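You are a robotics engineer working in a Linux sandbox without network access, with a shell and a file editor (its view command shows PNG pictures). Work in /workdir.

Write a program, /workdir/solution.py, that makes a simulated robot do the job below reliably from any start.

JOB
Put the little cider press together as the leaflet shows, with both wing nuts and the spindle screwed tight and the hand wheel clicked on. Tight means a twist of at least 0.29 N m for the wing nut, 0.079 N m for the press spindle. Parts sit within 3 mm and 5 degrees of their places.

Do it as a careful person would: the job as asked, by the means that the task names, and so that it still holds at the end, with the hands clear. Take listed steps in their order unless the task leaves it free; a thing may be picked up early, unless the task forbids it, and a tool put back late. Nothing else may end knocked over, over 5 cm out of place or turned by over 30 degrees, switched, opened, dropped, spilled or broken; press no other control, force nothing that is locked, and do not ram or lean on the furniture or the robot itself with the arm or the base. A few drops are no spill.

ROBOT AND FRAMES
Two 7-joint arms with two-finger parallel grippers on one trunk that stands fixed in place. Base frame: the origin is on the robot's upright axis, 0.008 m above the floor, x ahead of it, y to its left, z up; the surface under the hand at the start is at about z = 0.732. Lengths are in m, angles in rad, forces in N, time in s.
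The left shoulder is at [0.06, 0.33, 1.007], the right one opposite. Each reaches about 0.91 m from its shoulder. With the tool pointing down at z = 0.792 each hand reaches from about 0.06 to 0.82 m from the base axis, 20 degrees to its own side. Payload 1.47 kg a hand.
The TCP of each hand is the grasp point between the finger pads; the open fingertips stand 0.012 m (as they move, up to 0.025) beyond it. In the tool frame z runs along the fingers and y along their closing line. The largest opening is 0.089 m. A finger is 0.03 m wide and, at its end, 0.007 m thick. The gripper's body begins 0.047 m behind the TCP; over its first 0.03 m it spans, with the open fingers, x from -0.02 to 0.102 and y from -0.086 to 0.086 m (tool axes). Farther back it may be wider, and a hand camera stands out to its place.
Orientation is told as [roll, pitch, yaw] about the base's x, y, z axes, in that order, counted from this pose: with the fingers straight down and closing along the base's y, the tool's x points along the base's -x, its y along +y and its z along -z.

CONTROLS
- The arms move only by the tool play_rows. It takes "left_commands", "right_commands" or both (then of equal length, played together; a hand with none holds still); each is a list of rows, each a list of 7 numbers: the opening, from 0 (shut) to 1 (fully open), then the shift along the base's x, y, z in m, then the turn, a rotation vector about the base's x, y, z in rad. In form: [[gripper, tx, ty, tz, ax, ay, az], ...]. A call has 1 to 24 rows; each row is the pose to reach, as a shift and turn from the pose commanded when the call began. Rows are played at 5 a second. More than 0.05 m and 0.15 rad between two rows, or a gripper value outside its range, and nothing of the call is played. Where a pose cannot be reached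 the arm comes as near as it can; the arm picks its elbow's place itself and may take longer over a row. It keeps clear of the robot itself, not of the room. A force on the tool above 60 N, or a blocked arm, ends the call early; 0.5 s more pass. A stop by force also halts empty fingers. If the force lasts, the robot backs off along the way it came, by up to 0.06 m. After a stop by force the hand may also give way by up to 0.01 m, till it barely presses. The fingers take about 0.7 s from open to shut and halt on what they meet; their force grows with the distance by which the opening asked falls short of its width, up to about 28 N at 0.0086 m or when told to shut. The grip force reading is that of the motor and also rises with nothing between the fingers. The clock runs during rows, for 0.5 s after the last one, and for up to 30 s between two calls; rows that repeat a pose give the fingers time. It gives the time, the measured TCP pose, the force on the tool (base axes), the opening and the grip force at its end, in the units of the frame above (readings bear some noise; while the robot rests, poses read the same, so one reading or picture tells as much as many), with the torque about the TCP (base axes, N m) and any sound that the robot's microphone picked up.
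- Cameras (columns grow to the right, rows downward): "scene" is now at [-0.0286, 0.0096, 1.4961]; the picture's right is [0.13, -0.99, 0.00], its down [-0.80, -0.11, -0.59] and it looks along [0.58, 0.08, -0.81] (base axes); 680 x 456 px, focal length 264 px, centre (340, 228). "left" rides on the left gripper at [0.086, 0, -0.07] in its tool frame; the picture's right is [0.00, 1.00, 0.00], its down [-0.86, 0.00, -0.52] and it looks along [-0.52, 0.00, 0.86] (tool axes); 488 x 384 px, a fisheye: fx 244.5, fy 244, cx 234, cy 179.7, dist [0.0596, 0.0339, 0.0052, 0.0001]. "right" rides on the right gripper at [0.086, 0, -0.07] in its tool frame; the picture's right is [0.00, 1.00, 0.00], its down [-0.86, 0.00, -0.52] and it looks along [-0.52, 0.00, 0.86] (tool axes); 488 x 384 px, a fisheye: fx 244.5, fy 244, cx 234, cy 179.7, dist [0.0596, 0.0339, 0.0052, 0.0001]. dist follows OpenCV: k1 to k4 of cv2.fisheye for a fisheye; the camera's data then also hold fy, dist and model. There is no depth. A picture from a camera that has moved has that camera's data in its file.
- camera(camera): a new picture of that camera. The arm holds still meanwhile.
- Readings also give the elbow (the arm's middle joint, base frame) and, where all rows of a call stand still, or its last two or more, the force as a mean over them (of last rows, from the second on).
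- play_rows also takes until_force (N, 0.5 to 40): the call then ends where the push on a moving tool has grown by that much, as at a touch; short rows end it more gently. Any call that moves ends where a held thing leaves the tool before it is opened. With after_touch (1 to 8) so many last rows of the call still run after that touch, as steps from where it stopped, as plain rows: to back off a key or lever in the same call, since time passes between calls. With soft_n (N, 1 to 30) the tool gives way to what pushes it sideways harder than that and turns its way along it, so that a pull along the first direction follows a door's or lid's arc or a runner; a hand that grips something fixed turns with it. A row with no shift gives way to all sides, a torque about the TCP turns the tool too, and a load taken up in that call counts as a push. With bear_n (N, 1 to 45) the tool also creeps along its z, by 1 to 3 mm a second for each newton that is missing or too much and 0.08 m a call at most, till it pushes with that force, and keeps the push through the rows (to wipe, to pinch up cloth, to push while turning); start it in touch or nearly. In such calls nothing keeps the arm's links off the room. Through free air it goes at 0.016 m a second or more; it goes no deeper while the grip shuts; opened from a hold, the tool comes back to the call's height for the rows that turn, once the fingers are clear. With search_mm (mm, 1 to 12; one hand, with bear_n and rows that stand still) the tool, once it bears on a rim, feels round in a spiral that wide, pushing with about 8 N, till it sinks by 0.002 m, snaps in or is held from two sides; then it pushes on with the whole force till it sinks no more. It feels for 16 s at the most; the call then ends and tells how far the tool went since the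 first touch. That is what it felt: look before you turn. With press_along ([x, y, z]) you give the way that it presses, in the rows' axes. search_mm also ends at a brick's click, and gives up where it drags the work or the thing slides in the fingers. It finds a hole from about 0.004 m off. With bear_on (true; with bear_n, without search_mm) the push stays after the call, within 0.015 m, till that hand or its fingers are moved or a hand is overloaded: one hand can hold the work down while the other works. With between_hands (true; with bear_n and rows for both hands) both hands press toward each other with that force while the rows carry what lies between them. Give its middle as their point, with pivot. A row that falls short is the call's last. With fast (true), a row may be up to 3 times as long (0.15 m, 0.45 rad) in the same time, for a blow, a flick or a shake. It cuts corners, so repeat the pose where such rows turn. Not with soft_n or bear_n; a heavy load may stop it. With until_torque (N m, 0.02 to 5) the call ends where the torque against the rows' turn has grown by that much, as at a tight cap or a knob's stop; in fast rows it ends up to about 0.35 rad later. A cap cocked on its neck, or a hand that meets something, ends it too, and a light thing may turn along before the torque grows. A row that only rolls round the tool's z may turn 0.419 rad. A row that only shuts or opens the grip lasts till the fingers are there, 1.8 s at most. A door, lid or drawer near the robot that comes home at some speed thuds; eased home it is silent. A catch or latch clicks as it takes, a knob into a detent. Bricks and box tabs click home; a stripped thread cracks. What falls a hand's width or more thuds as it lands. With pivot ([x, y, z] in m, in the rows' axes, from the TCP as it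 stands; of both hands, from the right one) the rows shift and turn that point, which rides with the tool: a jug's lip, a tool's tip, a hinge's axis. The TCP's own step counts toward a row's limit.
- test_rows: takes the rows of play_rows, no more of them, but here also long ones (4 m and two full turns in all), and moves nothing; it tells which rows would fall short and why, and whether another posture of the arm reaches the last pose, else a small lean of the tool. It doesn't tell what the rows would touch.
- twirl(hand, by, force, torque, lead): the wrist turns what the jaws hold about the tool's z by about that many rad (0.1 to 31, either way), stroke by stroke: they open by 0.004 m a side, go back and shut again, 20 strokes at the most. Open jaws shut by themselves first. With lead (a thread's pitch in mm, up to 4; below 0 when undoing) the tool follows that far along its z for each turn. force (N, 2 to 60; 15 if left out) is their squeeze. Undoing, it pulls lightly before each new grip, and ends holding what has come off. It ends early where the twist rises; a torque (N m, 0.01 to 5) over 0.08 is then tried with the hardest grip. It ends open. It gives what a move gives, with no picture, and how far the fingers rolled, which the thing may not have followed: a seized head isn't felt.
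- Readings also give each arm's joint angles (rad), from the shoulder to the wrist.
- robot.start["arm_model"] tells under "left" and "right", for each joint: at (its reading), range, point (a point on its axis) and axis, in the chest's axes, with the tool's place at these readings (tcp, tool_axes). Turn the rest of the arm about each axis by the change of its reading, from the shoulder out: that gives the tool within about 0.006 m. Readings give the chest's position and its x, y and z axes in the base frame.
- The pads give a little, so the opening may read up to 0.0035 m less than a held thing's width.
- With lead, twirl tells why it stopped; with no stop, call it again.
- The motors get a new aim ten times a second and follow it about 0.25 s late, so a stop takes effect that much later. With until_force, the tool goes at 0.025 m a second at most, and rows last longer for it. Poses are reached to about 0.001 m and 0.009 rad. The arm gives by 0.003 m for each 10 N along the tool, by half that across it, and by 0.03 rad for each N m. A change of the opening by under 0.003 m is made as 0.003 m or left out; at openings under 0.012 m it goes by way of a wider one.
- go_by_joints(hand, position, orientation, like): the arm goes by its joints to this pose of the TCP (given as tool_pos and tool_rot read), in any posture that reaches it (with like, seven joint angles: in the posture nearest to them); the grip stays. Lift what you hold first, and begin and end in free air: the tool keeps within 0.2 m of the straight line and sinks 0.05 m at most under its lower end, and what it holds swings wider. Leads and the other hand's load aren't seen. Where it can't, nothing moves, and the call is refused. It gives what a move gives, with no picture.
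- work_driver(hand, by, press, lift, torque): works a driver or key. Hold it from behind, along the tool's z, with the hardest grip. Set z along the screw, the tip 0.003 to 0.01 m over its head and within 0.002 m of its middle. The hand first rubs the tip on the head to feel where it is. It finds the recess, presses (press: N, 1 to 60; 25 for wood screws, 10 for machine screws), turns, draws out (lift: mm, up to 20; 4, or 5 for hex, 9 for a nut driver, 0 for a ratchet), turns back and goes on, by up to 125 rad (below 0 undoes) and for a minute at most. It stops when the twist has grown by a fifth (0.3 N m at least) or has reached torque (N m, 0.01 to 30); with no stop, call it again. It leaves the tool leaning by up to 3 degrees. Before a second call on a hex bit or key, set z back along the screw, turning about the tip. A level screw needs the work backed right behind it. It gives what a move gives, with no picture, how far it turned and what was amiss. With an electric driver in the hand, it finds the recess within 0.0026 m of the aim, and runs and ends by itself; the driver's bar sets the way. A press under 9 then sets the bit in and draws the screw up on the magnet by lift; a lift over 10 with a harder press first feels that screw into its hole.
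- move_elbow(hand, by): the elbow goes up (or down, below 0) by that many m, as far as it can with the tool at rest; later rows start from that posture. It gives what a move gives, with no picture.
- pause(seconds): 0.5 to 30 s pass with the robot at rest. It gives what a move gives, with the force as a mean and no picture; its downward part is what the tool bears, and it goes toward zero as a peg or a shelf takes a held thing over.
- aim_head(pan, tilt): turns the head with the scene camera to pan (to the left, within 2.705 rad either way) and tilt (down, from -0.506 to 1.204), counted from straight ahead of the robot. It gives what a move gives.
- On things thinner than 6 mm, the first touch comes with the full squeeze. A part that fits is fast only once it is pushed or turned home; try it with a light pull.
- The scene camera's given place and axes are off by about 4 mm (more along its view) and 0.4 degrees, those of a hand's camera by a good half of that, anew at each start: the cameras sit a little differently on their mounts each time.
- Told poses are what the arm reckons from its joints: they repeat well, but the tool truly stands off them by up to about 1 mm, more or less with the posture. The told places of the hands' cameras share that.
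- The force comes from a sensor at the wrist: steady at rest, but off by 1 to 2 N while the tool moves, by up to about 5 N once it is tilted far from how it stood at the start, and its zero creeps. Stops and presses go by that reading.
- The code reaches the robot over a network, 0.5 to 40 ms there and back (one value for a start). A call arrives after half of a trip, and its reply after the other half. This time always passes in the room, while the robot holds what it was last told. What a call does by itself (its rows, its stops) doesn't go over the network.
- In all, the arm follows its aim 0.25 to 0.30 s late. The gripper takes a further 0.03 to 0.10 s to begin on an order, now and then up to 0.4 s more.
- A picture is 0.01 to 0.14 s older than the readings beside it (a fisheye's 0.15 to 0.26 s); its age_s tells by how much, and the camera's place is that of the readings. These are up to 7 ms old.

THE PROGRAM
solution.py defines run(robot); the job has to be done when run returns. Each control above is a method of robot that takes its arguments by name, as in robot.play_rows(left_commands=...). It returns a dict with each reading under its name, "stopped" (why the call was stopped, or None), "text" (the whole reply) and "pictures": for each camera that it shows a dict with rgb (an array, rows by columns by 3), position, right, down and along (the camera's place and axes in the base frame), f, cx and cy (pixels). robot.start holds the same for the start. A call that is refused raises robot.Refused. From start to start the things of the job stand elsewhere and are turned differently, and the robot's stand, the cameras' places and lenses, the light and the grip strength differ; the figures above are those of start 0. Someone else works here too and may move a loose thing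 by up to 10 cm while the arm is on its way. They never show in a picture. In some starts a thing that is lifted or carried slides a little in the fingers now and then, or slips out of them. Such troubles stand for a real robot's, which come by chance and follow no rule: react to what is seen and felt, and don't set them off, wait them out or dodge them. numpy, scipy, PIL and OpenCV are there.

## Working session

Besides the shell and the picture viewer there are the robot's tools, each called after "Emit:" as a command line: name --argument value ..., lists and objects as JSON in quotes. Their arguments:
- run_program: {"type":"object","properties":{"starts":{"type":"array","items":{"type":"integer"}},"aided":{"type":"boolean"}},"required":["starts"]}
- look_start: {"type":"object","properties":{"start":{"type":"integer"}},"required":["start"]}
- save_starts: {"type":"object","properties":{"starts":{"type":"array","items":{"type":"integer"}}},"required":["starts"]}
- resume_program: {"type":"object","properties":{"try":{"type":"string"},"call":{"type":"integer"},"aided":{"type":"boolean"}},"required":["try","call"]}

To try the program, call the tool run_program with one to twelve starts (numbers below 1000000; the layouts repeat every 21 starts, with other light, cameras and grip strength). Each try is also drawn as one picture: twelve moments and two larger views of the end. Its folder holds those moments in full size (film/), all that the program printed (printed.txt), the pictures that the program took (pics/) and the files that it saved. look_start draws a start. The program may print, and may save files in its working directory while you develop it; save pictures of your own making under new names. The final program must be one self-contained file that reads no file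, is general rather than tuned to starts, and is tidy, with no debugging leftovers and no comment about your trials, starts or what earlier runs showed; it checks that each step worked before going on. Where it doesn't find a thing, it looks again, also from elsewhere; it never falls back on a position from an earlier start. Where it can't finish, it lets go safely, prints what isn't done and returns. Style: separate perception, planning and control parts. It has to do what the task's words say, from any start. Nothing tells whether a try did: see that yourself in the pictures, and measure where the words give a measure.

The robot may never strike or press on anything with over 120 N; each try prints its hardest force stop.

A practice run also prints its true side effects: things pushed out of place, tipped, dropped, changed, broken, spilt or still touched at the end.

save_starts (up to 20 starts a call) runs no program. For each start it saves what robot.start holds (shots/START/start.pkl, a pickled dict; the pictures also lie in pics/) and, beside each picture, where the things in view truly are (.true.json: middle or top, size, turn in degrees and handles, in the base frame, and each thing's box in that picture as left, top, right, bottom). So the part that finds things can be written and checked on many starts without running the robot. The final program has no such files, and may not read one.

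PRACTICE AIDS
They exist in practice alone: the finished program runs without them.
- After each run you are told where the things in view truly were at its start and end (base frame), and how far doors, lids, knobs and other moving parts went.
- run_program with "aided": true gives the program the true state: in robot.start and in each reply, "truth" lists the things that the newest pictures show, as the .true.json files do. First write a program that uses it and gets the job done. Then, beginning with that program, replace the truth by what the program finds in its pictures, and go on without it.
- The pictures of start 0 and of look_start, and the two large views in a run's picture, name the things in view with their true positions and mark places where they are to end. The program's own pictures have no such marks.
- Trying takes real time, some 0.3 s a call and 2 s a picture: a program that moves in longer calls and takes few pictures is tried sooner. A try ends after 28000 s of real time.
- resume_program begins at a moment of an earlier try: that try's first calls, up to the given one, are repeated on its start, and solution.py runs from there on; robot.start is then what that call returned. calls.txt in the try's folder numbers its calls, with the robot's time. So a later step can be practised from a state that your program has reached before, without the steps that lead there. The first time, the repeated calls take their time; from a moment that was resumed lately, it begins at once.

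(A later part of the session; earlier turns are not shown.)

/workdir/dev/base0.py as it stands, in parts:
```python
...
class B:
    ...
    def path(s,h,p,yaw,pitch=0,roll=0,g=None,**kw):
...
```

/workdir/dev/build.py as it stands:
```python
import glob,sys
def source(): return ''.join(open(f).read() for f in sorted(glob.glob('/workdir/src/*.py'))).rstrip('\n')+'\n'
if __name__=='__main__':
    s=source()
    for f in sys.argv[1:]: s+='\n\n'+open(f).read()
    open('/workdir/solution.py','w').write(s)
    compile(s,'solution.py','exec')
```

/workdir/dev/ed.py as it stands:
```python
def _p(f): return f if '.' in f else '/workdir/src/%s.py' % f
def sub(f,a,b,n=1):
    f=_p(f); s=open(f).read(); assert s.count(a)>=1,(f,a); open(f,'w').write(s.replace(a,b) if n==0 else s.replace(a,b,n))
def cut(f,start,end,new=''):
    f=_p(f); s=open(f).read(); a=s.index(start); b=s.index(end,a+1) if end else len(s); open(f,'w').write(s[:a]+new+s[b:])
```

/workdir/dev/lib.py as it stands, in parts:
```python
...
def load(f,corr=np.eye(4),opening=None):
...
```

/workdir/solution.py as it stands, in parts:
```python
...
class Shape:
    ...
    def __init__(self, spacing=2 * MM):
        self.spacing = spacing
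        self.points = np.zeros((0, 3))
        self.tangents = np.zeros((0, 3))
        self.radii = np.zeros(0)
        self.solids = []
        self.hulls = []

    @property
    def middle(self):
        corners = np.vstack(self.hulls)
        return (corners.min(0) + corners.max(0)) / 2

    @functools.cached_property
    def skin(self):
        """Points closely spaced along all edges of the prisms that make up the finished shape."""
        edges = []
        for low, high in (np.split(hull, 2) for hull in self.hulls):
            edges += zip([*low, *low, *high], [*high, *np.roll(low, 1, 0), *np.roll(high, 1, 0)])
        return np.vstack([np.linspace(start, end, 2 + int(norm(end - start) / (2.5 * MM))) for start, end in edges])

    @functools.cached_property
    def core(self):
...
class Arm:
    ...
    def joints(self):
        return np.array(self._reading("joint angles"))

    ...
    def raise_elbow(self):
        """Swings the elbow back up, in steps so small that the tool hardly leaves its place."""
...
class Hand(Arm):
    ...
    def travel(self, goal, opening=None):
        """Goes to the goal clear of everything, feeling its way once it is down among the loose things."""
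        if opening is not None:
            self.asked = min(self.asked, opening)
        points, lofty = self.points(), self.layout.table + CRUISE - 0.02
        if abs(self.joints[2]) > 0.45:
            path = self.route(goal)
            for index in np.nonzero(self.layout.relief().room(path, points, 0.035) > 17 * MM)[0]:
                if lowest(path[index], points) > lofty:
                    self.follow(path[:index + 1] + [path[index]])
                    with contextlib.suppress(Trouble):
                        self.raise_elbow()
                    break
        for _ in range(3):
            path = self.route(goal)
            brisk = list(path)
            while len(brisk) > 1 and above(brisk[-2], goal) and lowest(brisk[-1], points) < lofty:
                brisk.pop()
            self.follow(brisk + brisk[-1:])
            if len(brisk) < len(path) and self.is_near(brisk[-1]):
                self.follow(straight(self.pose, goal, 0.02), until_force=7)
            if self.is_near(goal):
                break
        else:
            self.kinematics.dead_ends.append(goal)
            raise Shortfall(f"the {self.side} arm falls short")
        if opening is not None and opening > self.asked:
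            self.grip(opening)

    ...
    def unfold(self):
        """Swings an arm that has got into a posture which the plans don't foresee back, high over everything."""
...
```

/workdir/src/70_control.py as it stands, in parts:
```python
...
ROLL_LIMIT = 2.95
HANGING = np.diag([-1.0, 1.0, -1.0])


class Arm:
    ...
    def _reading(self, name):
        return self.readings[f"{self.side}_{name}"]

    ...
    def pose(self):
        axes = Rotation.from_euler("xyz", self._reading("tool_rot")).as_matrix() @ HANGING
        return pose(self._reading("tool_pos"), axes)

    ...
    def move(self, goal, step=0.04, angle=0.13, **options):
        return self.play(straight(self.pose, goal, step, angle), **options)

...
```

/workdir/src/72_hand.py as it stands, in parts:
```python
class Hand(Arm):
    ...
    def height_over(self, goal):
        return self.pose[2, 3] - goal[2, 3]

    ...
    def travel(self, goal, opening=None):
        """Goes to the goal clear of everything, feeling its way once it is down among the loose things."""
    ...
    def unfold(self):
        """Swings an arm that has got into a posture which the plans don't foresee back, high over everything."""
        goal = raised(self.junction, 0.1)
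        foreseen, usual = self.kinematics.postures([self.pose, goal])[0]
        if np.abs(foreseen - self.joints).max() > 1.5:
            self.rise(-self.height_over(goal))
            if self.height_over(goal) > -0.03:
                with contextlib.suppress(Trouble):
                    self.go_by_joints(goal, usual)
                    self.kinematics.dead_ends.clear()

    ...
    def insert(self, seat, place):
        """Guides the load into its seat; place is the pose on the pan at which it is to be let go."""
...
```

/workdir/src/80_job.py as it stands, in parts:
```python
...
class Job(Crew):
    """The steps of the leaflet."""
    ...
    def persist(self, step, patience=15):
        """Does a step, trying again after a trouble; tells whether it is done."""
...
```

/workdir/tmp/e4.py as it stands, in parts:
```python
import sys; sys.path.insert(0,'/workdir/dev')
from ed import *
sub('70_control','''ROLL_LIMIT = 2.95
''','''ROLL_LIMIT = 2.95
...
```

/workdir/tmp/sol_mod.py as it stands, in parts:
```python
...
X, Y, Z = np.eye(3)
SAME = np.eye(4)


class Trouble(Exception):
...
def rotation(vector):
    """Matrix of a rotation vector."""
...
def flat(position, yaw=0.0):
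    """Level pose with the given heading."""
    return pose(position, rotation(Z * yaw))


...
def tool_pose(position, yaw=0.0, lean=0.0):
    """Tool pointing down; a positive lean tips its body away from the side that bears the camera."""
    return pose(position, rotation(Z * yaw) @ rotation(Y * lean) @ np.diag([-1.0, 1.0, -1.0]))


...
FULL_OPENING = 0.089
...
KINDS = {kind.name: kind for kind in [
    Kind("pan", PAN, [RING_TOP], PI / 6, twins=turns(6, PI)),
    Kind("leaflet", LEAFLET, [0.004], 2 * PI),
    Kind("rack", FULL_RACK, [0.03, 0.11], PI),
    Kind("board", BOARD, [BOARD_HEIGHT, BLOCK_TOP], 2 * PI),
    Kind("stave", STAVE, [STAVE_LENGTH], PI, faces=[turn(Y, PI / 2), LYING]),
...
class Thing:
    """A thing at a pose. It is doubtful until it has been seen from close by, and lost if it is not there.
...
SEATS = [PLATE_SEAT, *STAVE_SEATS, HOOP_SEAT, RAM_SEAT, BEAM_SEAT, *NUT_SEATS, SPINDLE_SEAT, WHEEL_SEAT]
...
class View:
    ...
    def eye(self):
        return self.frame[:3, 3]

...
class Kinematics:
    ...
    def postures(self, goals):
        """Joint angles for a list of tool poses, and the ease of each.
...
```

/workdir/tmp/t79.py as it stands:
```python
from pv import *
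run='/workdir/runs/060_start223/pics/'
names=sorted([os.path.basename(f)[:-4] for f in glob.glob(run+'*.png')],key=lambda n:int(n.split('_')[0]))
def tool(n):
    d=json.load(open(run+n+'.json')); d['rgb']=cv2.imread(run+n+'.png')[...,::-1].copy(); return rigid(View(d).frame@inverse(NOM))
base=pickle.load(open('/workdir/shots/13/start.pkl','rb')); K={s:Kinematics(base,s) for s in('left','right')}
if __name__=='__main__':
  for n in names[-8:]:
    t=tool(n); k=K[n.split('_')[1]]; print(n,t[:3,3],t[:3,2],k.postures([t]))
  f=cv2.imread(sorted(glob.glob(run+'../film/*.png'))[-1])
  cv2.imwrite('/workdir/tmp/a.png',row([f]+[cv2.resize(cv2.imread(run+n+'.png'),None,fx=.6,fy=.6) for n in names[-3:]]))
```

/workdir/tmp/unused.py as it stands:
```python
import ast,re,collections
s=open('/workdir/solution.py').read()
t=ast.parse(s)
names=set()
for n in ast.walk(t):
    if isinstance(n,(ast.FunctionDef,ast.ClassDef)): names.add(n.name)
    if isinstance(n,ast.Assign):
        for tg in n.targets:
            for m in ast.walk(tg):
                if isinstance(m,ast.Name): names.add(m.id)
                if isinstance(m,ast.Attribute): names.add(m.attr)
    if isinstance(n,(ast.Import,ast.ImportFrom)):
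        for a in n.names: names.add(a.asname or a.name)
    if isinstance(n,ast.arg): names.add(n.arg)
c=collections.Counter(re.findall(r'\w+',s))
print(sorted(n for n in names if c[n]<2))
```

Emit:
resume_program --try "060_start223" --call 1000

```text
start 223: the program ran to its end; ended at 1904 s after 2 calls; force stops 0; side effects: none; picture: runs/062_start223/film.png
truly, at the start (base frame, m): press pan middle [0.615, 0.051, 0.852], turned 107.0 degrees; oak stave middle [0.647, 0.485, 0.806], turned -73.0 degrees; oak stave middle [0.701, 0.501, 0.806], turned -73.0 degrees; oak stave middle [0.659, 0.445, 0.806], turned -73.0 degrees; oak stave middle [0.712, 0.461, 0.806], turned -73.0 degrees; oak stave middle [0.671, 0.405, 0.806], turned -73.0 degrees; oak stave middle [0.724, 0.421, 0.806], turned -73.0 degrees; oak stave middle [0.683, 0.365, 0.806], turned -73.0 degrees; oak stave middle [0.736, 0.381, 0.806], turned -73.0 degrees; oak stave middle [0.695, 0.324, 0.806], turned -73.0 degrees; oak stave middle [0.748, 0.34, 0.806], turned -73.0 degrees; oak stave middle [0.707, 0.284, 0.806], turned -73.0 degrees; oak stave middle [0.76, 0.3, 0.806], turned -73.0 degrees; drain plate middle [0.392, 0.418, 0.756], turned -145.0 degrees; basket hoop middle [0.556, 0.278, 0.757], turned -79.0 degrees; press ram middle [0.717, -0.149, 0.805], turned -76.0 degrees
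truly, at the end (base frame, m): press pan middle [0.501, 0.037, 0.852], turned 109.0 degrees; oak stave middle [0.454, 0.088, 0.826], turned -56.0 degrees; oak stave middle [0.461, -0.026, 0.826], turned -116.0 degrees; oak stave middle [0.486, 0.099, 0.826], turned -86.0 degrees; oak stave middle [0.55, 0.004, 0.826], turned -26.0 degrees; oak stave middle [0.496, -0.033, 0.826], turned -85.0 degrees; oak stave middle [0.425, 0.028, 0.826], turned 4.0 degrees; oak stave middle [0.528, -0.021, 0.826], turned -56.0 degrees; oak stave middle [0.545, 0.07, 0.826], turned -146.0 degrees; oak stave middle [0.431, 0.061, 0.826], turned 154.0 degrees; oak stave middle [0.436, -0.005, 0.826], turned -146.0 degrees; oak stave middle [0.519, 0.092, 0.826], turned -116.0 degrees; oak stave middle [0.557, 0.038, 0.826], turned -176.0 degrees; basket hoop middle [0.49, 0.033, 0.869], turned -71.0 degrees; press ram middle [0.491, 0.032, 0.841], turned -87.0 degrees; press crossbar middle [0.491, 0.034, 0.935], turned 109.0 degrees
[0.48 0.03 1.06] [ 1.    0.06 -0.03] [-0.89 -1.04  1.84  2.23  1.49 -0.49 -0.21] [[ 1.03 -0.04  0.    2.36 -1.99  1.12  2.39]] [0.11] [-0.064, -0.095, 1.1419] 1898.4
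[0.48 0.03 1.2 ] [ 1.    0.06 -0.03] [-0.84 -0.67  1.7   1.94  1.78 -0.62 -0.97] [[ 1.   -0.23  0.    2.2  -1.82  0.98  2.02]] [0.28] [-0.026, -0.156, 1.2329] 1900.6
[ 0.42 -0.3   1.2 ] [ 0.  0. -1.] [ 0.08 -0.3   0.    1.67  0.    1.77  0.08] [[ 0.08 -0.3   0.    1.67 -0.    1.77  0.08]] [1.09] [0.0241, -0.3331, 1.302] 1904.0
```

```bash
cd /workdir && cat > tmp/e5.py <<'EOF'
import sys; sys.path.insert(0,'/workdir/dev')
from ed import *
sub('70_control','HANGING = np.diag([-1.0, 1.0, -1.0])\n','')
sub('10_geometry','SAME = np.eye(4)\n','SAME = np.eye(4)\nHANGING = np.diag([-1.0, 1.0, -1.0])\n')
sub('10_geometry','rotation(Y * lean) @ np.diag([-1.0, 1.0, -1.0]))','rotation(Y * lean) @ HANGING)')
EOF
python3 tmp/e5.py; python3 - <<'EOF'
import sys; sys.path.insert(0,'/workdir/tmp')
from t79 import *
pickle.dump(tool('1070_right'),open('/workdir/tmp/g223.pk','wb'))
EOF
cat > tmp/x.py <<'EOF'
def run(robot):
    np.set_printoptions(precision=2)
    base = _pk.load(open('/workdir/shots/13/start.pkl', 'rb'))
    robot.start = {**base, **{k: v for k, v in robot.start.items() if v is not None}}
    job = Job(robot); h = job.hands['right']; L = job.layout; L.table = .746; L.pan = flat((.49, .033, .746), np.radians(109))
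    for s in SEATS[:-1]:
        t = Thing(KINDS[s.name], s.frame); t.seat = s; L.mounted.append(t)
    def tell(): print(h.pose[:3, 3], h.pose[:3, 2], h.joints, *h.kinematics.postures([h.pose]), h._reading('elbow'), h.readings['time'])
    h.travel(_pk.load(open('/workdir/tmp/g223.pk', 'rb')), FULL_OPENING); tell()
    print(job.persist(job.withdraw)); tell()
EOF
python3 dev/build.py dev/dbg.py tmp/x.py
```

```text
(no output)
```

Emit:
resume_program --try "060_start223" --call 1000

```text
start 223: the program ran to its end; ended at 1935 s after 22 calls; force stops 0; side effects: none; picture: runs/063_start223/film.png
truly, at the start (base frame, m): press pan middle [0.615, 0.051, 0.852], turned 107.0 degrees; oak stave middle [0.647, 0.485, 0.806], turned -73.0 degrees; oak stave middle [0.701, 0.501, 0.806], turned -73.0 degrees; oak stave middle [0.659, 0.445, 0.806], turned -73.0 degrees; oak stave middle [0.712, 0.461, 0.806], turned -73.0 degrees; oak stave middle [0.671, 0.405, 0.806], turned -73.0 degrees; oak stave middle [0.724, 0.421, 0.806], turned -73.0 degrees; oak stave middle [0.683, 0.365, 0.806], turned -73.0 degrees; oak stave middle [0.736, 0.381, 0.806], turned -73.0 degrees; oak stave middle [0.695, 0.324, 0.806], turned -73.0 degrees; oak stave middle [0.748, 0.34, 0.806], turned -73.0 degrees; oak stave middle [0.707, 0.284, 0.806], turned -73.0 degrees; oak stave middle [0.76, 0.3, 0.806], turned -73.0 degrees; drain plate middle [0.392, 0.418, 0.756], turned -145.0 degrees; basket hoop middle [0.556, 0.278, 0.757], turned -79.0 degrees; press ram middle [0.717, -0.149, 0.805], turned -76.0 degrees
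truly, at the end (base frame, m): press pan middle [0.501, 0.037, 0.852], turned 109.0 degrees; oak stave middle [0.454, 0.088, 0.826], turned -56.0 degrees; oak stave middle [0.461, -0.026, 0.826], turned -116.0 degrees; oak stave middle [0.486, 0.099, 0.826], turned -86.0 degrees; oak stave middle [0.55, 0.004, 0.826], turned -26.0 degrees; oak stave middle [0.496, -0.033, 0.826], turned -85.0 degrees; oak stave middle [0.425, 0.028, 0.826], turned 4.0 degrees; oak stave middle [0.528, -0.021, 0.826], turned -56.0 degrees; oak stave middle [0.545, 0.07, 0.826], turned -146.0 degrees; oak stave middle [0.431, 0.061, 0.826], turned 154.0 degrees; oak stave middle [0.436, -0.005, 0.826], turned -146.0 degrees; oak stave middle [0.519, 0.092, 0.826], turned -116.0 degrees; oak stave middle [0.557, 0.038, 0.826], turned -176.0 degrees; basket hoop middle [0.49, 0.033, 0.869], turned -71.0 degrees; press ram middle [0.491, 0.032, 0.841], turned -87.0 degrees; press crossbar middle [0.491, 0.034, 0.935], turned 109.0 degrees
   #6 elbow r 1.80
[0.44 0.03 1.06] [ 0.38  0.   -0.92] [-2.   -0.54  2.72  1.06  3.08 -1.29 -2.33] [[ 0.87 -0.05  0.    1.93 -0.35  1.03  1.01]] [0.81] [0.16, -0.164, 1.2329] 1908.6
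Trouble: no free way leads there.
Trouble: no free way leads there.
Trouble: no free way leads there.
Trouble: no free way leads there.
Trouble: no free way leads there.
Trouble: no free way leads there.
Trouble: no free way leads there.
Trouble: no free way leads there.
Trouble: no free way leads there.
Trouble: no free way leads there.
Trouble: no free way leads there.
Trouble: no free way leads there.
Trouble: no free way leads there.
Trouble: no free way leads there.
Trouble: no free way leads there.
False
[0.43 0.02 1.16] [ 0.42  0.03 -0.91] [-2.18 -0.7   2.86  0.45  3.05 -1.67 -2.4 ] [[ 0.88 -0.12  0.    1.74 -0.32  1.23  0.94]] [1.01] [0.202, -0.1519, 1.1989] 1935.0
```

```bash
cd /workdir && cat > tmp/e6.py <<'EOF'
import sys; sys.path.insert(0,'/workdir/dev')
from ed import *
sub('72_hand','''            if self.height_over(goal) > -0.03:
''','''            self.move(pose(goal[:3, 3], self.pose[:3, :3]), until_force=7)
            if self.height_over(goal) > -0.08:
''')
EOF
python3 tmp/e6.py; python3 dev/build.py dev/dbg.py tmp/x.py
```

```text
(no output)
```

Emit:
resume_program --try "060_start223" --call 1000

```text
start 223: the program ran to its end; ended at 1938 s after 12 calls; force stops 0; side effects: none; picture: runs/064_start223/film.png
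truly, at the start (base frame, m): press pan middle [0.615, 0.051, 0.852], turned 107.0 degrees; oak stave middle [0.647, 0.485, 0.806], turned -73.0 degrees; oak stave middle [0.701, 0.501, 0.806], turned -73.0 degrees; oak stave middle [0.659, 0.445, 0.806], turned -73.0 degrees; oak stave middle [0.712, 0.461, 0.806], turned -73.0 degrees; oak stave middle [0.671, 0.405, 0.806], turned -73.0 degrees; oak stave middle [0.724, 0.421, 0.806], turned -73.0 degrees; oak stave middle [0.683, 0.365, 0.806], turned -73.0 degrees; oak stave middle [0.736, 0.381, 0.806], turned -73.0 degrees; oak stave middle [0.695, 0.324, 0.806], turned -73.0 degrees; oak stave middle [0.748, 0.34, 0.806], turned -73.0 degrees; oak stave middle [0.707, 0.284, 0.806], turned -73.0 degrees; oak stave middle [0.76, 0.3, 0.806], turned -73.0 degrees; drain plate middle [0.392, 0.418, 0.756], turned -145.0 degrees; basket hoop middle [0.556, 0.278, 0.757], turned -79.0 degrees; press ram middle [0.717, -0.149, 0.805], turned -76.0 degrees
truly, at the end (base frame, m): press pan middle [0.501, 0.037, 0.852], turned 109.0 degrees; oak stave middle [0.454, 0.088, 0.826], turned -56.0 degrees; oak stave middle [0.461, -0.026, 0.826], turned -116.0 degrees; oak stave middle [0.486, 0.099, 0.826], turned -86.0 degrees; oak stave middle [0.55, 0.004, 0.826], turned -26.0 degrees; oak stave middle [0.496, -0.033, 0.826], turned -85.0 degrees; oak stave middle [0.425, 0.028, 0.826], turned 4.0 degrees; oak stave middle [0.528, -0.021, 0.826], turned -56.0 degrees; oak stave middle [0.545, 0.07, 0.826], turned -146.0 degrees; oak stave middle [0.431, 0.061, 0.826], turned 154.0 degrees; oak stave middle [0.436, -0.005, 0.826], turned -146.0 degrees; oak stave middle [0.519, 0.092, 0.826], turned -116.0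 degrees; oak stave middle [0.557, 0.038, 0.826], turned -176.0 degrees; basket hoop middle [0.49, 0.033, 0.869], turned -71.0 degrees; press ram middle [0.491, 0.032, 0.841], turned -87.0 degrees; press crossbar middle [0.491, 0.034, 0.935], turned 109.0 degrees
   #6 elbow r 1.80
[0.44 0.03 1.06] [ 0.39  0.   -0.92] [-1.99 -0.54  2.7   1.07  3.08 -1.29 -2.33] [[ 0.87 -0.05  0.    1.93 -0.35  1.03  1.02]] [0.81] [0.1589, -0.1639, 1.2329] 1908.6
Trouble: no free way leads there.
True
[ 0.33 -0.56  1.06] [-0.  0. -1.] [-0.25 -0.45 -0.36  2.18 -0.16  1.4   0.14] [[-0.71 -0.42  0.    2.18  0.    1.38 -0.01]] [0.83] [-0.0262, -0.3269, 1.292] 1937.5
```

```bash
cd /workdir && cat > tmp/e7.py <<'EOF'
import sys; sys.path.insert(0,'/workdir/dev')
from ed import *
sub('72_hand','''                        self.raise_elbow()
                    break
''','''                        self.raise_elbow()
                    if self.wrist_is_flipped:
                        self.unfold()
                    break
''')
sub('70_control','''    @property
    def roll(self):
''','''    @property
    def wrist_is_flipped(self):
        return self.joints[5] < -0.25

    @property
    def roll(self):
''')
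EOF
python3 tmp/e7.py; python3 dev/build.py; awk 'length>120' solution.py; python3 tmp/unused.py; python3 -c "import solution"; rm -rf __pycache__; cp solution.py tmp/solution_065.py; rm -rf tmp/src_065; cp -r src tmp/src_065; grep -c "_pk\|_dbg" solution.py
```

```text
[]
0
```

Emit:
run_program --starts '[230,231,232,233,234,235,236,237,238,239,240,241]'

```text
start 230: the program ran to its end; ended at 2104 s after 1036 calls; force stops 0; side effects: none; picture: runs/065_start230/film.png
truly, at the start (base frame, m): press pan middle [0.605, 0.03, 0.839], turned -92.0 degrees; oak stave middle [0.689, 0.452, 0.793], turned -91.0 degrees; oak stave middle [0.745, 0.451, 0.793], turned -91.0 degrees; oak stave middle [0.689, 0.41, 0.793], turned -91.0 degrees; oak stave middle [0.745, 0.409, 0.793], turned -91.0 degrees; oak stave middle [0.688, 0.368, 0.793], turned -91.0 degrees; oak stave middle [0.744, 0.367, 0.793], turned -91.0 degrees; oak stave middle [0.688, 0.326, 0.793], turned -91.0 degrees; oak stave middle [0.744, 0.325, 0.793], turned -91.0 degrees; oak stave middle [0.687, 0.284, 0.793], turned -91.0 degrees; oak stave middle [0.743, 0.283, 0.793], turned -91.0 degrees; oak stave middle [0.686, 0.242, 0.793], turned -91.0 degrees; oak stave middle [0.742, 0.241, 0.793], turned -91.0 degrees; drain plate middle [0.529, 0.518, 0.743], turned 40.0 degrees; basket hoop middle [0.524, 0.273, 0.743], turned -81.0 degrees; press ram middle [0.629, -0.184, 0.792], turned -76.0 degrees
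truly, at the end (base frame, m): press pan middle [0.496, 0.014, 0.839], turned -90.0 degrees; oak stave middle [0.554, 0.061, 0.813], turned -135.0 degrees; oak stave middle [0.571, -0.003, 0.813], turned -15.0 degrees; oak stave middle [0.461, 0.061, 0.813], turned 135.0 degrees; oak stave middle [0.445, -0.003, 0.813], turned -165.0 degrees; oak stave middle [0.491, -0.049, 0.813], turned -105.0 degrees; oak stave middle [0.444, 0.031, 0.813], turned -15.0 degrees; oak stave middle [0.491, 0.078, 0.813], turned -75.0 degrees; oak stave middle [0.461, -0.032, 0.813], turned -135.0 degrees; oak stave middle [0.525, 0.078, 0.813], turned 75.0 degrees; oak stave middle [0.555, -0.032, 0.813], turned -46.0 degrees; oak stave middle [0.525, -0.049, 0.813], turned -75.0 degrees; oak stave middle [0.571, 0.031, 0.813], turned -165.0 degrees; basket hoop middle [0.507, 0.014, 0.855], turned -94.0 degrees; press ram middle [0.508, 0.014, 0.828], turned -76.0 degrees; press crossbar middle [0.508, 0.014, 0.922], turned -90.0 degrees
Trouble: the stave has slipped out of the fingers.
Trouble: the wheel has slipped out of the fingers.
The cider press is put together.

start 231: the program ran to its end; ended at 2012 s after 973 calls; force stops 0; side effects: none; picture: runs/065_start231/film.png
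truly, at the start (base frame, m): press pan middle [0.57, 0.1, 0.838], turned -85.0 degrees; oak stave middle [0.651, 0.557, 0.792], turned -95.0 degrees; oak stave middle [0.707, 0.552, 0.792], turned -95.0 degrees; oak stave middle [0.647, 0.515, 0.792], turned -95.0 degrees; oak stave middle [0.703, 0.51, 0.792], turned -95.0 degrees; oak stave middle [0.644, 0.473, 0.792], turned -95.0 degrees; oak stave middle [0.699, 0.468, 0.792], turned -95.0 degrees; oak stave middle [0.64, 0.432, 0.792], turned -95.0 degrees; oak stave middle [0.696, 0.426, 0.792], turned -95.0 degrees; oak stave middle [0.636, 0.39, 0.792], turned -95.0 degrees; oak stave middle [0.692, 0.385, 0.792], turned -95.0 degrees; oak stave middle [0.632, 0.348, 0.792], turned -95.0 degrees; oak stave middle [0.688, 0.343, 0.792], turned -95.0 degrees; drain plate middle [0.441, 0.566, 0.742], turned 25.0 degrees; basket hoop middle [0.328, 0.343, 0.742], turned 34.0 degrees; press ram middle [0.634, -0.101, 0.791], turned -87.0 degrees
truly, at the end (base frame, m): press pan middle [0.507, 0.062, 0.838], turned -85.0 degrees; oak stave middle [0.475, 0.013, 0.812], turned -131.0 degrees; oak stave middle [0.583, 0.051, 0.812], turned 170.0 degrees; oak stave middle [0.468, 0.105, 0.812], turned 140.0 degrees; oak stave middle [0.457, 0.041, 0.812], turned -160.0 degrees; oak stave middle [0.541, 0.001, 0.812], turned -72.0 degrees; oak stave middle [0.58, 0.085, 0.812], turned -160.0 degrees; oak stave middle [0.507, -0.002, 0.812], turned -101.0 degrees; oak stave middle [0.453, 0.075, 0.812], turned -10.0 degrees; oak stave middle [0.53, 0.128, 0.812], turned -100.0 degrees; oak stave middle [0.569, 0.02, 0.812], turned -40.0 degrees; oak stave middle [0.496, 0.125, 0.812], turned -70.0 degrees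; oak stave middle [0.561, 0.113, 0.812], turned -130.0 degrees; basket hoop middle [0.519, 0.063, 0.854], turned 42.0 degrees; press ram middle [0.517, 0.063, 0.827], turned -82.0 degrees; press crossbar middle [0.518, 0.064, 0.921], turned 95.0 degrees
Trouble: the hoop is not where it was.
Trouble: the wheel has slipped out of the fingers.
The cider press is put together.

start 232: the program ran to its end; ended at 1874 s after 908 calls; force stops 0; side effects: none; picture: runs/065_start232/film.png
truly, at the start (base frame, m): press pan middle [0.608, 0.007, 0.842], turned -87.0 degrees; oak stave middle [0.661, 0.412, 0.796], turned -82.0 degrees; oak stave middle [0.716, 0.42, 0.796], turned -82.0 degrees; oak stave middle [0.667, 0.371, 0.796], turned -82.0 degrees; oak stave middle [0.722, 0.379, 0.796], turned -82.0 degrees; oak stave middle [0.673, 0.329, 0.796], turned -82.0 degrees; oak stave middle [0.728, 0.337, 0.796], turned -82.0 degrees; oak stave middle [0.679, 0.288, 0.796], turned -82.0 degrees; oak stave middle [0.734, 0.296, 0.796], turned -82.0 degrees; oak stave middle [0.685, 0.246, 0.796], turned -82.0 degrees; oak stave middle [0.74, 0.254, 0.796], turned -82.0 degrees; oak stave middle [0.691, 0.204, 0.796], turned -82.0 degrees; oak stave middle [0.746, 0.212, 0.796], turned -82.0 degrees; drain plate middle [0.493, 0.432, 0.746], turned 124.0 degrees; basket hoop middle [0.541, 0.261, 0.746], turned -85.0 degrees; press ram middle [0.635, -0.191, 0.795], turned -93.0 degrees
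truly, at the end (base frame, m): press pan middle [0.497, 0.015, 0.842], turned -88.0 degrees; oak stave middle [0.489, 0.079, 0.816], turned -73.0 degrees; oak stave middle [0.464, -0.033, 0.816], turned -133.0 degrees; oak stave middle [0.523, 0.081, 0.816], turned -103.0 degrees; oak stave middle [0.557, -0.03, 0.816], turned -43.0 degrees; oak stave middle [0.494, -0.049, 0.816], turned -103.0 degrees; oak stave middle [0.444, 0.03, 0.816], turned -13.0 degrees; oak stave middle [0.528, -0.047, 0.816], turned -73.0 degrees; oak stave middle [0.571, 0.035, 0.816], turned 17.0 degrees; oak stave middle [0.46, 0.06, 0.816], turned -43.0 degrees; oak stave middle [0.445, -0.003, 0.816], turned -162.0 degrees; oak stave middle [0.553, 0.064, 0.816], turned -133.0 degrees; oak stave middle [0.573, 0.001, 0.816], turned -13.0 degrees; basket hoop middle [0.509, 0.016, 0.858], turned -97.0 degrees; press ram middle [0.509, 0.015, 0.831], turned -93.0 degrees; press crossbar middle [0.509, 0.015, 0.925], turned 92.0 degrees
The cider press is put together.

start 233: the program ran to its end; ended at 2034 s after 978 calls; force stops 0; side effects: none; picture: runs/065_start233/film.png
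truly, at the start (base frame, m): press pan middle [0.628, 0.007, 0.848], turned -83.0 degrees; oak stave middle [0.672, 0.403, 0.802], turned -85.0 degrees; oak stave middle [0.727, 0.407, 0.802], turned -85.0 degrees; oak stave middle [0.675, 0.361, 0.802], turned -85.0 degrees; oak stave middle [0.731, 0.365, 0.802], turned -85.0 degrees; oak stave middle [0.679, 0.319, 0.802], turned -85.0 degrees; oak stave middle [0.734, 0.324, 0.802], turned -85.0 degrees; oak stave middle [0.682, 0.277, 0.802], turned -85.0 degrees; oak stave middle [0.738, 0.282, 0.802], turned -85.0 degrees; oak stave middle [0.685, 0.235, 0.802], turned -85.0 degrees; oak stave middle [0.741, 0.24, 0.802], turned -85.0 degrees; oak stave middle [0.689, 0.193, 0.802], turned -85.0 degrees; oak stave middle [0.745, 0.198, 0.802], turned -85.0 degrees; drain plate middle [0.456, 0.429, 0.752], turned 179.0 degrees; basket hoop middle [0.502, 0.236, 0.752], turned 83.0 degrees; press ram middle [0.674, -0.19, 0.801], turned -177.0 degrees
truly, at the end (base frame, m): press pan middle [0.495, 0.017, 0.848], turned -80.0 degrees; oak stave middle [0.513, 0.084, 0.822], turned -95.0 degrees; oak stave middle [0.56, -0.019, 0.822], turned -35.0 degrees; oak stave middle [0.479, 0.079, 0.822], turned -66.0 degrees; oak stave middle [0.468, -0.036, 0.822], turned -125.0 degrees; oak stave middle [0.5, -0.048, 0.822], turned -95.0 degrees; oak stave middle [0.441, 0.024, 0.822], turned -5.0 degrees; oak stave middle [0.534, -0.041, 0.822], turned -65.0 degrees; oak stave middle [0.567, 0.046, 0.822], turned -155.0 degrees; oak stave middle [0.452, 0.056, 0.822], turned 145.0 degrees; oak stave middle [0.446, -0.009, 0.822], turned -155.0 degrees; oak stave middle [0.545, 0.073, 0.822], turned -125.0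 degrees; oak stave middle [0.572, 0.013, 0.822], turned -5.0 degrees; basket hoop middle [0.507, 0.018, 0.864], turned 77.0 degrees; press ram middle [0.506, 0.018, 0.837], turned -167.0 degrees; press crossbar middle [0.506, 0.018, 0.931], turned -80.0 degrees
Trouble: the wheel has slipped out of the fingers.
The cider press is put together.

start 234: the program ran to its end; ended at 1977 s after 975 calls; force stops 0; side effects: none; picture: runs/065_start234/film.png
truly, at the start (base frame, m): press pan middle [0.631, -0.021, 0.851], turned -85.0 degrees; oak stave middle [0.661, 0.362, 0.805], turned -83.0 degrees; oak stave middle [0.716, 0.369, 0.805], turned -83.0 degrees; oak stave middle [0.666, 0.32, 0.805], turned -83.0 degrees; oak stave middle [0.721, 0.327, 0.805], turned -83.0 degrees; oak stave middle [0.671, 0.278, 0.805], turned -83.0 degrees; oak stave middle [0.727, 0.285, 0.805], turned -83.0 degrees; oak stave middle [0.676, 0.237, 0.805], turned -83.0 degrees; oak stave middle [0.732, 0.244, 0.805], turned -83.0 degrees; oak stave middle [0.682, 0.195, 0.805], turned -83.0 degrees; oak stave middle [0.737, 0.202, 0.805], turned -83.0 degrees; oak stave middle [0.687, 0.153, 0.805], turned -83.0 degrees; oak stave middle [0.743, 0.16, 0.805], turned -83.0 degrees; drain plate middle [0.502, 0.4, 0.755], turned 27.0 degrees; basket hoop middle [0.536, 0.203, 0.755], turned -90.0 degrees; press ram middle [0.728, -0.227, 0.804], turned -91.0 degrees
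truly, at the end (base frame, m): press pan middle [0.499, -0.01, 0.851], turned -85.0 degrees; oak stave middle [0.488, 0.053, 0.825], turned -70.0 degrees; oak stave middle [0.468, -0.059, 0.825], turned -130.0 degrees; oak stave middle [0.522, 0.056, 0.825], turned -100.0 degrees; oak stave middle [0.562, -0.051, 0.825], turned -40.0 degrees; oak stave middle [0.499, -0.074, 0.825], turned -100.0 degrees; oak stave middle [0.446, 0.003, 0.825], turned -10.0 degrees; oak stave middle [0.534, -0.07, 0.825], turned -70.0 degrees; oak stave middle [0.573, 0.014, 0.825], turned -160.0 degrees; oak stave middle [0.46, 0.034, 0.825], turned -40.0 degrees; oak stave middle [0.448, -0.031, 0.825], turned -160.0 degrees; oak stave middle [0.553, 0.042, 0.825], turned -131.0 degrees; oak stave middle [0.576, -0.02, 0.825], turned 170.0 degrees; basket hoop middle [0.51, -0.009, 0.867], turned -100.0 degrees; press ram middle [0.51, -0.009, 0.84], turned -90.0 degrees; press crossbar middle [0.511, -0.008, 0.934], turned 95.0 degrees
The cider press is put together.

start 235: the program ran to its end; ended at 2326 s after 1151 calls; force stops 0; side effects: none; picture: runs/065_start235/film.png
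truly, at the start (base frame, m): press pan middle [0.639, 0.069, 0.849], turned -90.0 degrees; oak stave middle [0.63, 0.466, 0.803], turned -70.0 degrees; oak stave middle [0.683, 0.485, 0.803], turned -70.0 degrees; oak stave middle [0.645, 0.426, 0.803], turned -70.0 degrees; oak stave middle [0.697, 0.445, 0.803], turned -70.0 degrees; oak stave middle [0.659, 0.387, 0.803], turned -70.0 degrees; oak stave middle [0.711, 0.406, 0.803], turned -70.0 degrees; oak stave middle [0.673, 0.347, 0.803], turned -70.0 degrees; oak stave middle [0.726, 0.366, 0.803], turned -70.0 degrees; oak stave middle [0.687, 0.308, 0.803], turned -70.0 degrees; oak stave middle [0.74, 0.327, 0.803], turned -70.0 degrees; oak stave middle [0.701, 0.268, 0.803], turned -70.0 degrees; oak stave middle [0.754, 0.287, 0.803], turned -70.0 degrees; drain plate middle [0.403, 0.537, 0.753], turned -102.0 degrees; basket hoop middle [0.495, 0.36, 0.753], turned 105.0 degrees; press ram middle [0.622, -0.158, 0.802], turned -93.0 degrees
truly, at the end (base frame, m): press pan middle [0.468, 0.045, 0.849], turned -89.0 degrees; oak stave middle [0.462, 0.108, 0.823], turned -74.0 degrees; oak stave middle [0.525, 0.092, 0.823], turned -134.0 degrees; oak stave middle [0.496, 0.109, 0.823], turned -104.0 degrees; oak stave middle [0.527, 0.0, 0.823], turned -44.0 degrees; oak stave middle [0.464, -0.019, 0.823], turned -104.0 degrees; oak stave middle [0.415, 0.061, 0.823], turned -14.0 degrees; oak stave middle [0.498, -0.018, 0.823], turned -74.0 degrees; oak stave middle [0.543, 0.063, 0.823], turned 15.0 degrees; oak stave middle [0.432, 0.09, 0.823], turned -44.0 degrees; oak stave middle [0.417, 0.027, 0.823], turned -164.0 degrees; oak stave middle [0.433, -0.002, 0.823], turned -134.0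 degrees; oak stave middle [0.543, 0.029, 0.823], turned -14.0 degrees; basket hoop middle [0.478, 0.046, 0.865], turned 90.0 degrees; press ram middle [0.479, 0.045, 0.838], turned -92.0 degrees; press crossbar middle [0.479, 0.045, 0.932], turned -89.0 degrees
Trouble: the nut has slipped out of the fingers.
Trouble: the nut has slipped out of the fingers.
The cider press is put together.

start 236: the program ran to its end; ended at 1802 s after 870 calls; force stops 0; side effects: none; picture: runs/065_start236/film.png
truly, at the start (base frame, m): press pan middle [0.653, 0.019, 0.84], turned -82.0 degrees; oak stave middle [0.629, 0.418, 0.794], turned -67.0 degrees; oak stave middle [0.681, 0.44, 0.794], turned -67.0 degrees; oak stave middle [0.646, 0.379, 0.794], turned -67.0 degrees; oak stave middle [0.697, 0.401, 0.794], turned -67.0 degrees; oak stave middle [0.662, 0.34, 0.794], turned -67.0 degrees; oak stave middle [0.714, 0.362, 0.794], turned -67.0 degrees; oak stave middle [0.678, 0.302, 0.794], turned -67.0 degrees; oak stave middle [0.73, 0.323, 0.794], turned -67.0 degrees; oak stave middle [0.695, 0.263, 0.794], turned -67.0 degrees; oak stave middle [0.746, 0.285, 0.794], turned -67.0 degrees; oak stave middle [0.711, 0.224, 0.794], turned -67.0 degrees; oak stave middle [0.762, 0.246, 0.794], turned -67.0 degrees; drain plate middle [0.361, 0.418, 0.744], turned 26.0 degrees; basket hoop middle [0.393, 0.194, 0.744], turned 97.0 degrees; press ram middle [0.717, -0.175, 0.793], turned -80.0 degrees
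truly, at the end (base frame, m): press pan middle [0.529, 0.034, 0.84], turned -84.0 degrees; oak stave middle [0.516, 0.096, 0.814], turned -69.0 degrees; oak stave middle [0.489, 0.076, 0.814], turned -39.0 degrees; oak stave middle [0.551, 0.1, 0.814], turned -99.0 degrees; oak stave middle [0.499, -0.017, 0.814], turned -129.0 degrees; oak stave middle [0.53, -0.031, 0.814], turned -99.0 degrees; oak stave middle [0.592, -0.006, 0.814], turned -38.0 degrees; oak stave middle [0.564, -0.027, 0.814], turned -69.0 degrees; oak stave middle [0.602, 0.059, 0.814], turned 21.0 degrees; oak stave middle [0.582, 0.086, 0.814], turned -129.0 degrees; oak stave middle [0.478, 0.01, 0.814], turned -158.0 degrees; oak stave middle [0.475, 0.045, 0.814], turned -8.0 degrees; oak stave middle [0.606, 0.025, 0.814], turned -9.0 degrees; basket hoop middle [0.54, 0.035, 0.856], turned 89.0 degrees; press ram middle [0.54, 0.035, 0.829], turned -74.0 degrees; press crossbar middle [0.541, 0.035, 0.923], turned 96.0 degrees
Trouble: the spindle is not where it was.
The cider press is put together.

start 237: the program ran to its end; ended at 2005 s after 957 calls; force stops 0; side effects: none; picture: runs/065_start237/film.png
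truly, at the start (base frame, m): press pan middle [0.577, 0.092, 0.841], turned -93.0 degrees; oak stave middle [0.732, 0.463, 0.795], turned -97.0 degrees; oak stave middle [0.787, 0.456, 0.795], turned -97.0 degrees; oak stave middle [0.727, 0.422, 0.795], turned -97.0 degrees; oak stave middle [0.782, 0.415, 0.795], turned -97.0 degrees; oak stave middle [0.721, 0.38, 0.795], turned -97.0 degrees; oak stave middle [0.777, 0.373, 0.795], turned -97.0 degrees; oak stave middle [0.716, 0.338, 0.795], turned -97.0 degrees; oak stave middle [0.771, 0.331, 0.795], turned -97.0 degrees; oak stave middle [0.711, 0.297, 0.795], turned -97.0 degrees; oak stave middle [0.766, 0.29, 0.795], turned -97.0 degrees; oak stave middle [0.705, 0.255, 0.795], turned -97.0 degrees; oak stave middle [0.761, 0.248, 0.795], turned -97.0 degrees; drain plate middle [0.625, 0.574, 0.745], turned -79.0 degrees; basket hoop middle [0.497, 0.341, 0.745], turned -111.0 degrees; press ram middle [0.596, -0.128, 0.794], turned -87.0 degrees
truly, at the end (base frame, m): press pan middle [0.478, 0.03, 0.841], turned -93.0 degrees; oak stave middle [0.538, 0.074, 0.815], turned -138.0 degrees; oak stave middle [0.552, 0.01, 0.815], turned -18.0 degrees; oak stave middle [0.445, 0.079, 0.815], turned -48.0 degrees; oak stave middle [0.424, 0.016, 0.815], turned -168.0 degrees; oak stave middle [0.503, -0.034, 0.815], turned 102.0 degrees; oak stave middle [0.554, 0.044, 0.815], turned -168.0 degrees; oak stave middle [0.469, -0.033, 0.815], turned -108.0 degrees; oak stave middle [0.426, 0.05, 0.815], turned -18.0 degrees; oak stave middle [0.509, 0.092, 0.815], turned -108.0 degrees; oak stave middle [0.534, -0.019, 0.815], turned 132.0 degrees; oak stave middle [0.475, 0.094, 0.815], turned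 -78.0 degrees; oak stave middle [0.44, -0.015, 0.815], turned -138.0 degrees; basket hoop middle [0.489, 0.029, 0.857], turned -98.0 degrees; press ram middle [0.489, 0.03, 0.83], turned -90.0 degrees; press crossbar middle [0.489, 0.03, 0.924], turned -93.0 degrees
Trouble: the nut is not where it was.
The cider press is put together.

start 238: the program ran to its end; ended at 1889 s after 927 calls; force stops 0; side effects: none; picture: runs/065_start238/film.png
truly, at the start (base frame, m): press pan middle [0.601, 0.14, 0.848], turned -87.0 degrees; oak stave middle [0.68, 0.531, 0.802], turned -96.0 degrees; oak stave middle [0.736, 0.525, 0.802], turned -96.0 degrees; oak stave middle [0.675, 0.489, 0.802], turned -96.0 degrees; oak stave middle [0.731, 0.483, 0.802], turned -96.0 degrees; oak stave middle [0.671, 0.447, 0.802], turned -96.0 degrees; oak stave middle [0.726, 0.441, 0.802], turned -96.0 degrees; oak stave middle [0.666, 0.406, 0.802], turned -96.0 degrees; oak stave middle [0.721, 0.4, 0.802], turned -96.0 degrees; oak stave middle [0.661, 0.364, 0.802], turned -96.0 degrees; oak stave middle [0.717, 0.358, 0.802], turned -96.0 degrees; oak stave middle [0.656, 0.322, 0.802], turned -96.0 degrees; oak stave middle [0.712, 0.316, 0.802], turned -96.0 degrees; drain plate middle [0.522, 0.624, 0.752], turned -9.0 degrees; basket hoop middle [0.497, 0.401, 0.752], turned -55.0 degrees; press ram middle [0.633, -0.06, 0.801], turned -92.0 degrees
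truly, at the end (base frame, m): press pan middle [0.434, 0.078, 0.848], turned -90.0 degrees; oak stave middle [0.492, 0.125, 0.822], turned -135.0 degrees; oak stave middle [0.509, 0.061, 0.822], turned -15.0 degrees; oak stave middle [0.398, 0.124, 0.822], turned 135.0 degrees; oak stave middle [0.382, 0.06, 0.822], turned -165.0 degrees; oak stave middle [0.463, 0.015, 0.822], turned -74.0 degrees; oak stave middle [0.509, 0.096, 0.822], turned 15.0 degrees; oak stave middle [0.429, 0.014, 0.822], turned -105.0 degrees; oak stave middle [0.381, 0.095, 0.822], turned -14.0 degrees; oak stave middle [0.462, 0.142, 0.822], turned -105.0 degrees; oak stave middle [0.492, 0.032, 0.822], turned -45.0 degrees; oak stave middle [0.428, 0.141, 0.822], turned -75.0 degrees; oak stave middle [0.399, 0.031, 0.822], turned -135.0 degrees; basket hoop middle [0.446, 0.078, 0.864], turned -39.0 degrees; press ram middle [0.445, 0.078, 0.837], turned -92.0 degrees; press crossbar middle [0.445, 0.078, 0.931], turned -90.0 degrees
The cider press is put together.

start 239: the program ran to its end; ended at 1835 s after 883 calls; force stops 0; side effects: none; picture: runs/065_start239/film.png
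truly, at the start (base frame, m): press pan middle [0.509, -0.037, 0.851], turned 86.0 degrees; oak stave middle [0.706, 0.342, 0.805], turned -97.0 degrees; oak stave middle [0.761, 0.336, 0.805], turned -97.0 degrees; oak stave middle [0.701, 0.301, 0.805], turned -97.0 degrees; oak stave middle [0.756, 0.294, 0.805], turned -97.0 degrees; oak stave middle [0.696, 0.259, 0.805], turned -97.0 degrees; oak stave middle [0.752, 0.252, 0.805], turned -97.0 degrees; oak stave middle [0.691, 0.217, 0.805], turned -97.0 degrees; oak stave middle [0.747, 0.211, 0.805], turned -97.0 degrees; oak stave middle [0.686, 0.175, 0.805], turned -97.0 degrees; oak stave middle [0.742, 0.169, 0.805], turned -97.0 degrees; oak stave middle [0.682, 0.134, 0.805], turned -97.0 degrees; oak stave middle [0.737, 0.127, 0.805], turned -97.0 degrees; drain plate middle [0.435, 0.396, 0.755], turned -81.0 degrees; basket hoop middle [0.526, 0.204, 0.755], turned -92.0 degrees; press ram middle [0.609, -0.243, 0.804], turned -93.0 degrees
truly, at the end (base frame, m): press pan middle [0.509, -0.037, 0.851], turned 87.0 degrees; oak stave middle [0.454, 0.013, 0.825], turned 131.0 degrees; oak stave middle [0.433, -0.05, 0.825], turned -168.0 degrees; oak stave middle [0.477, -0.099, 0.825], turned -108.0 degrees; oak stave middle [0.435, -0.016, 0.825], turned -19.0 degrees; oak stave middle [0.485, 0.028, 0.825], turned -79.0 degrees; oak stave middle [0.448, -0.08, 0.825], turned -138.0 degrees; oak stave middle [0.519, 0.026, 0.825], turned -109.0 degrees; oak stave middle [0.542, -0.086, 0.825], turned -49.0 degrees; oak stave middle [0.511, -0.1, 0.825], turned 102.0 degrees; oak stave middle [0.563, -0.023, 0.825], turned 12.0 degrees; oak stave middle [0.547, 0.007, 0.825], turned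 -138.0 degrees; oak stave middle [0.561, -0.058, 0.825], turned -19.0 degrees; drain plate middle [0.498, -0.036, 0.785], turned -85.0 degrees; basket hoop middle [0.498, -0.037, 0.867], turned -83.0 degrees; press ram middle [0.498, -0.037, 0.84], turned -97.0 degrees
The cider press is put together.

start 240: the program ran to its end; ended at 1836 s after 898 calls; force stops 0; side effects: none; picture: runs/065_start240/film.png
truly, at the start (base frame, m): press pan middle [0.607, 0.048, 0.838], turned -85.0 degrees; oak stave middle [0.674, 0.478, 0.792], turned -91.0 degrees; oak stave middle [0.73, 0.478, 0.792], turned -91.0 degrees; oak stave middle [0.673, 0.436, 0.792], turned -91.0 degrees; oak stave middle [0.729, 0.436, 0.792], turned -91.0 degrees; oak stave middle [0.673, 0.394, 0.792], turned -91.0 degrees; oak stave middle [0.729, 0.394, 0.792], turned -91.0 degrees; oak stave middle [0.672, 0.352, 0.792], turned -91.0 degrees; oak stave middle [0.728, 0.352, 0.792], turned -91.0 degrees; oak stave middle [0.671, 0.31, 0.792], turned -91.0 degrees; oak stave middle [0.727, 0.31, 0.792], turned -91.0 degrees; oak stave middle [0.671, 0.268, 0.792], turned -91.0 degrees; oak stave middle [0.727, 0.268, 0.792], turned -91.0 degrees; drain plate middle [0.362, 0.476, 0.742], turned -66.0 degrees; basket hoop middle [0.469, 0.292, 0.742], turned -179.0 degrees; press ram middle [0.644, -0.147, 0.791], turned -83.0 degrees
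truly, at the end (base frame, m): press pan middle [0.498, 0.013, 0.838], turned -86.0 degrees; oak stave middle [0.553, 0.063, 0.812], turned -131.0 degrees; oak stave middle [0.574, 0.002, 0.812], turned -10.0 degrees; oak stave middle [0.46, 0.057, 0.812], turned 139.0 degrees; oak stave middle [0.447, -0.008, 0.812], turned -161.0 degrees; oak stave middle [0.531, -0.049, 0.812], turned -70.0 degrees; oak stave middle [0.571, 0.035, 0.812], turned 19.0 degrees; oak stave middle [0.521, 0.078, 0.812], turned -101.0 degrees; oak stave middle [0.56, -0.029, 0.812], turned -41.0 degrees; oak stave middle [0.487, 0.076, 0.812], turned -71.0 degrees; oak stave middle [0.466, -0.037, 0.812], turned -130.0 degrees; oak stave middle [0.497, -0.052, 0.812], turned -101.0 degrees; oak stave middle [0.445, 0.025, 0.812], turned -11.0 degrees; drain plate middle [0.509, 0.014, 0.772], turned -106.0 degrees; basket hoop middle [0.509, 0.014, 0.854], turned 170.0 degrees; press ram middle [0.509, 0.014, 0.827], turned -83.0 degrees
The cider press is put together.

start 241: the program ran to its end; ended at 2006 s after 995 calls; force stops 0; side effects: none; picture: runs/065_start241/film.png
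truly, at the start (base frame, m): press pan middle [0.585, 0.089, 0.842], turned -93.0 degrees; oak stave middle [0.673, 0.478, 0.796], turned -93.0 degrees; oak stave middle [0.729, 0.475, 0.796], turned -93.0 degrees; oak stave middle [0.671, 0.436, 0.796], turned -93.0 degrees; oak stave middle [0.727, 0.433, 0.796], turned -93.0 degrees; oak stave middle [0.669, 0.394, 0.796], turned -93.0 degrees; oak stave middle [0.725, 0.391, 0.796], turned -93.0 degrees; oak stave middle [0.667, 0.352, 0.796], turned -93.0 degrees; oak stave middle [0.723, 0.349, 0.796], turned -93.0 degrees; oak stave middle [0.665, 0.31, 0.796], turned -93.0 degrees; oak stave middle [0.721, 0.307, 0.796], turned -93.0 degrees; oak stave middle [0.663, 0.268, 0.796], turned -93.0 degrees; oak stave middle [0.719, 0.265, 0.796], turned -93.0 degrees; drain plate middle [0.544, 0.519, 0.746], turned 159.0 degrees; basket hoop middle [0.532, 0.324, 0.746], turned -90.0 degrees; press ram middle [0.378, -0.192, 0.795], turned 63.0 degrees
truly, at the end (base frame, m): press pan middle [0.493, 0.015, 0.842], turned -90.0 degrees; oak stave middle [0.551, 0.061, 0.816], turned -135.0 degrees; oak stave middle [0.568, -0.003, 0.816], turned -16.0 degrees; oak stave middle [0.458, 0.061, 0.816], turned 135.0 degrees; oak stave middle [0.44, -0.002, 0.816], turned -166.0 degrees; oak stave middle [0.521, -0.049, 0.816], turned -76.0 degrees; oak stave middle [0.568, 0.031, 0.816], turned -166.0 degrees; oak stave middle [0.487, -0.049, 0.816], turned -106.0 degrees; oak stave middle [0.44, 0.032, 0.816], turned -15.0 degrees; oak stave middle [0.488, 0.078, 0.816], turned -75.0 degrees; oak stave middle [0.457, -0.032, 0.816], turned -135.0 degrees; oak stave middle [0.522, 0.078, 0.816], turned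 -105.0 degrees; oak stave middle [0.551, -0.032, 0.816], turned -46.0 degrees; basket hoop middle [0.504, 0.015, 0.858], turned -95.0 degrees; press ram middle [0.505, 0.014, 0.831], turned 62.0 degrees; press crossbar middle [0.504, 0.014, 0.925], turned -91.0 degrees
Trouble: the hoop is not where it was.
The cider press is put together.
```

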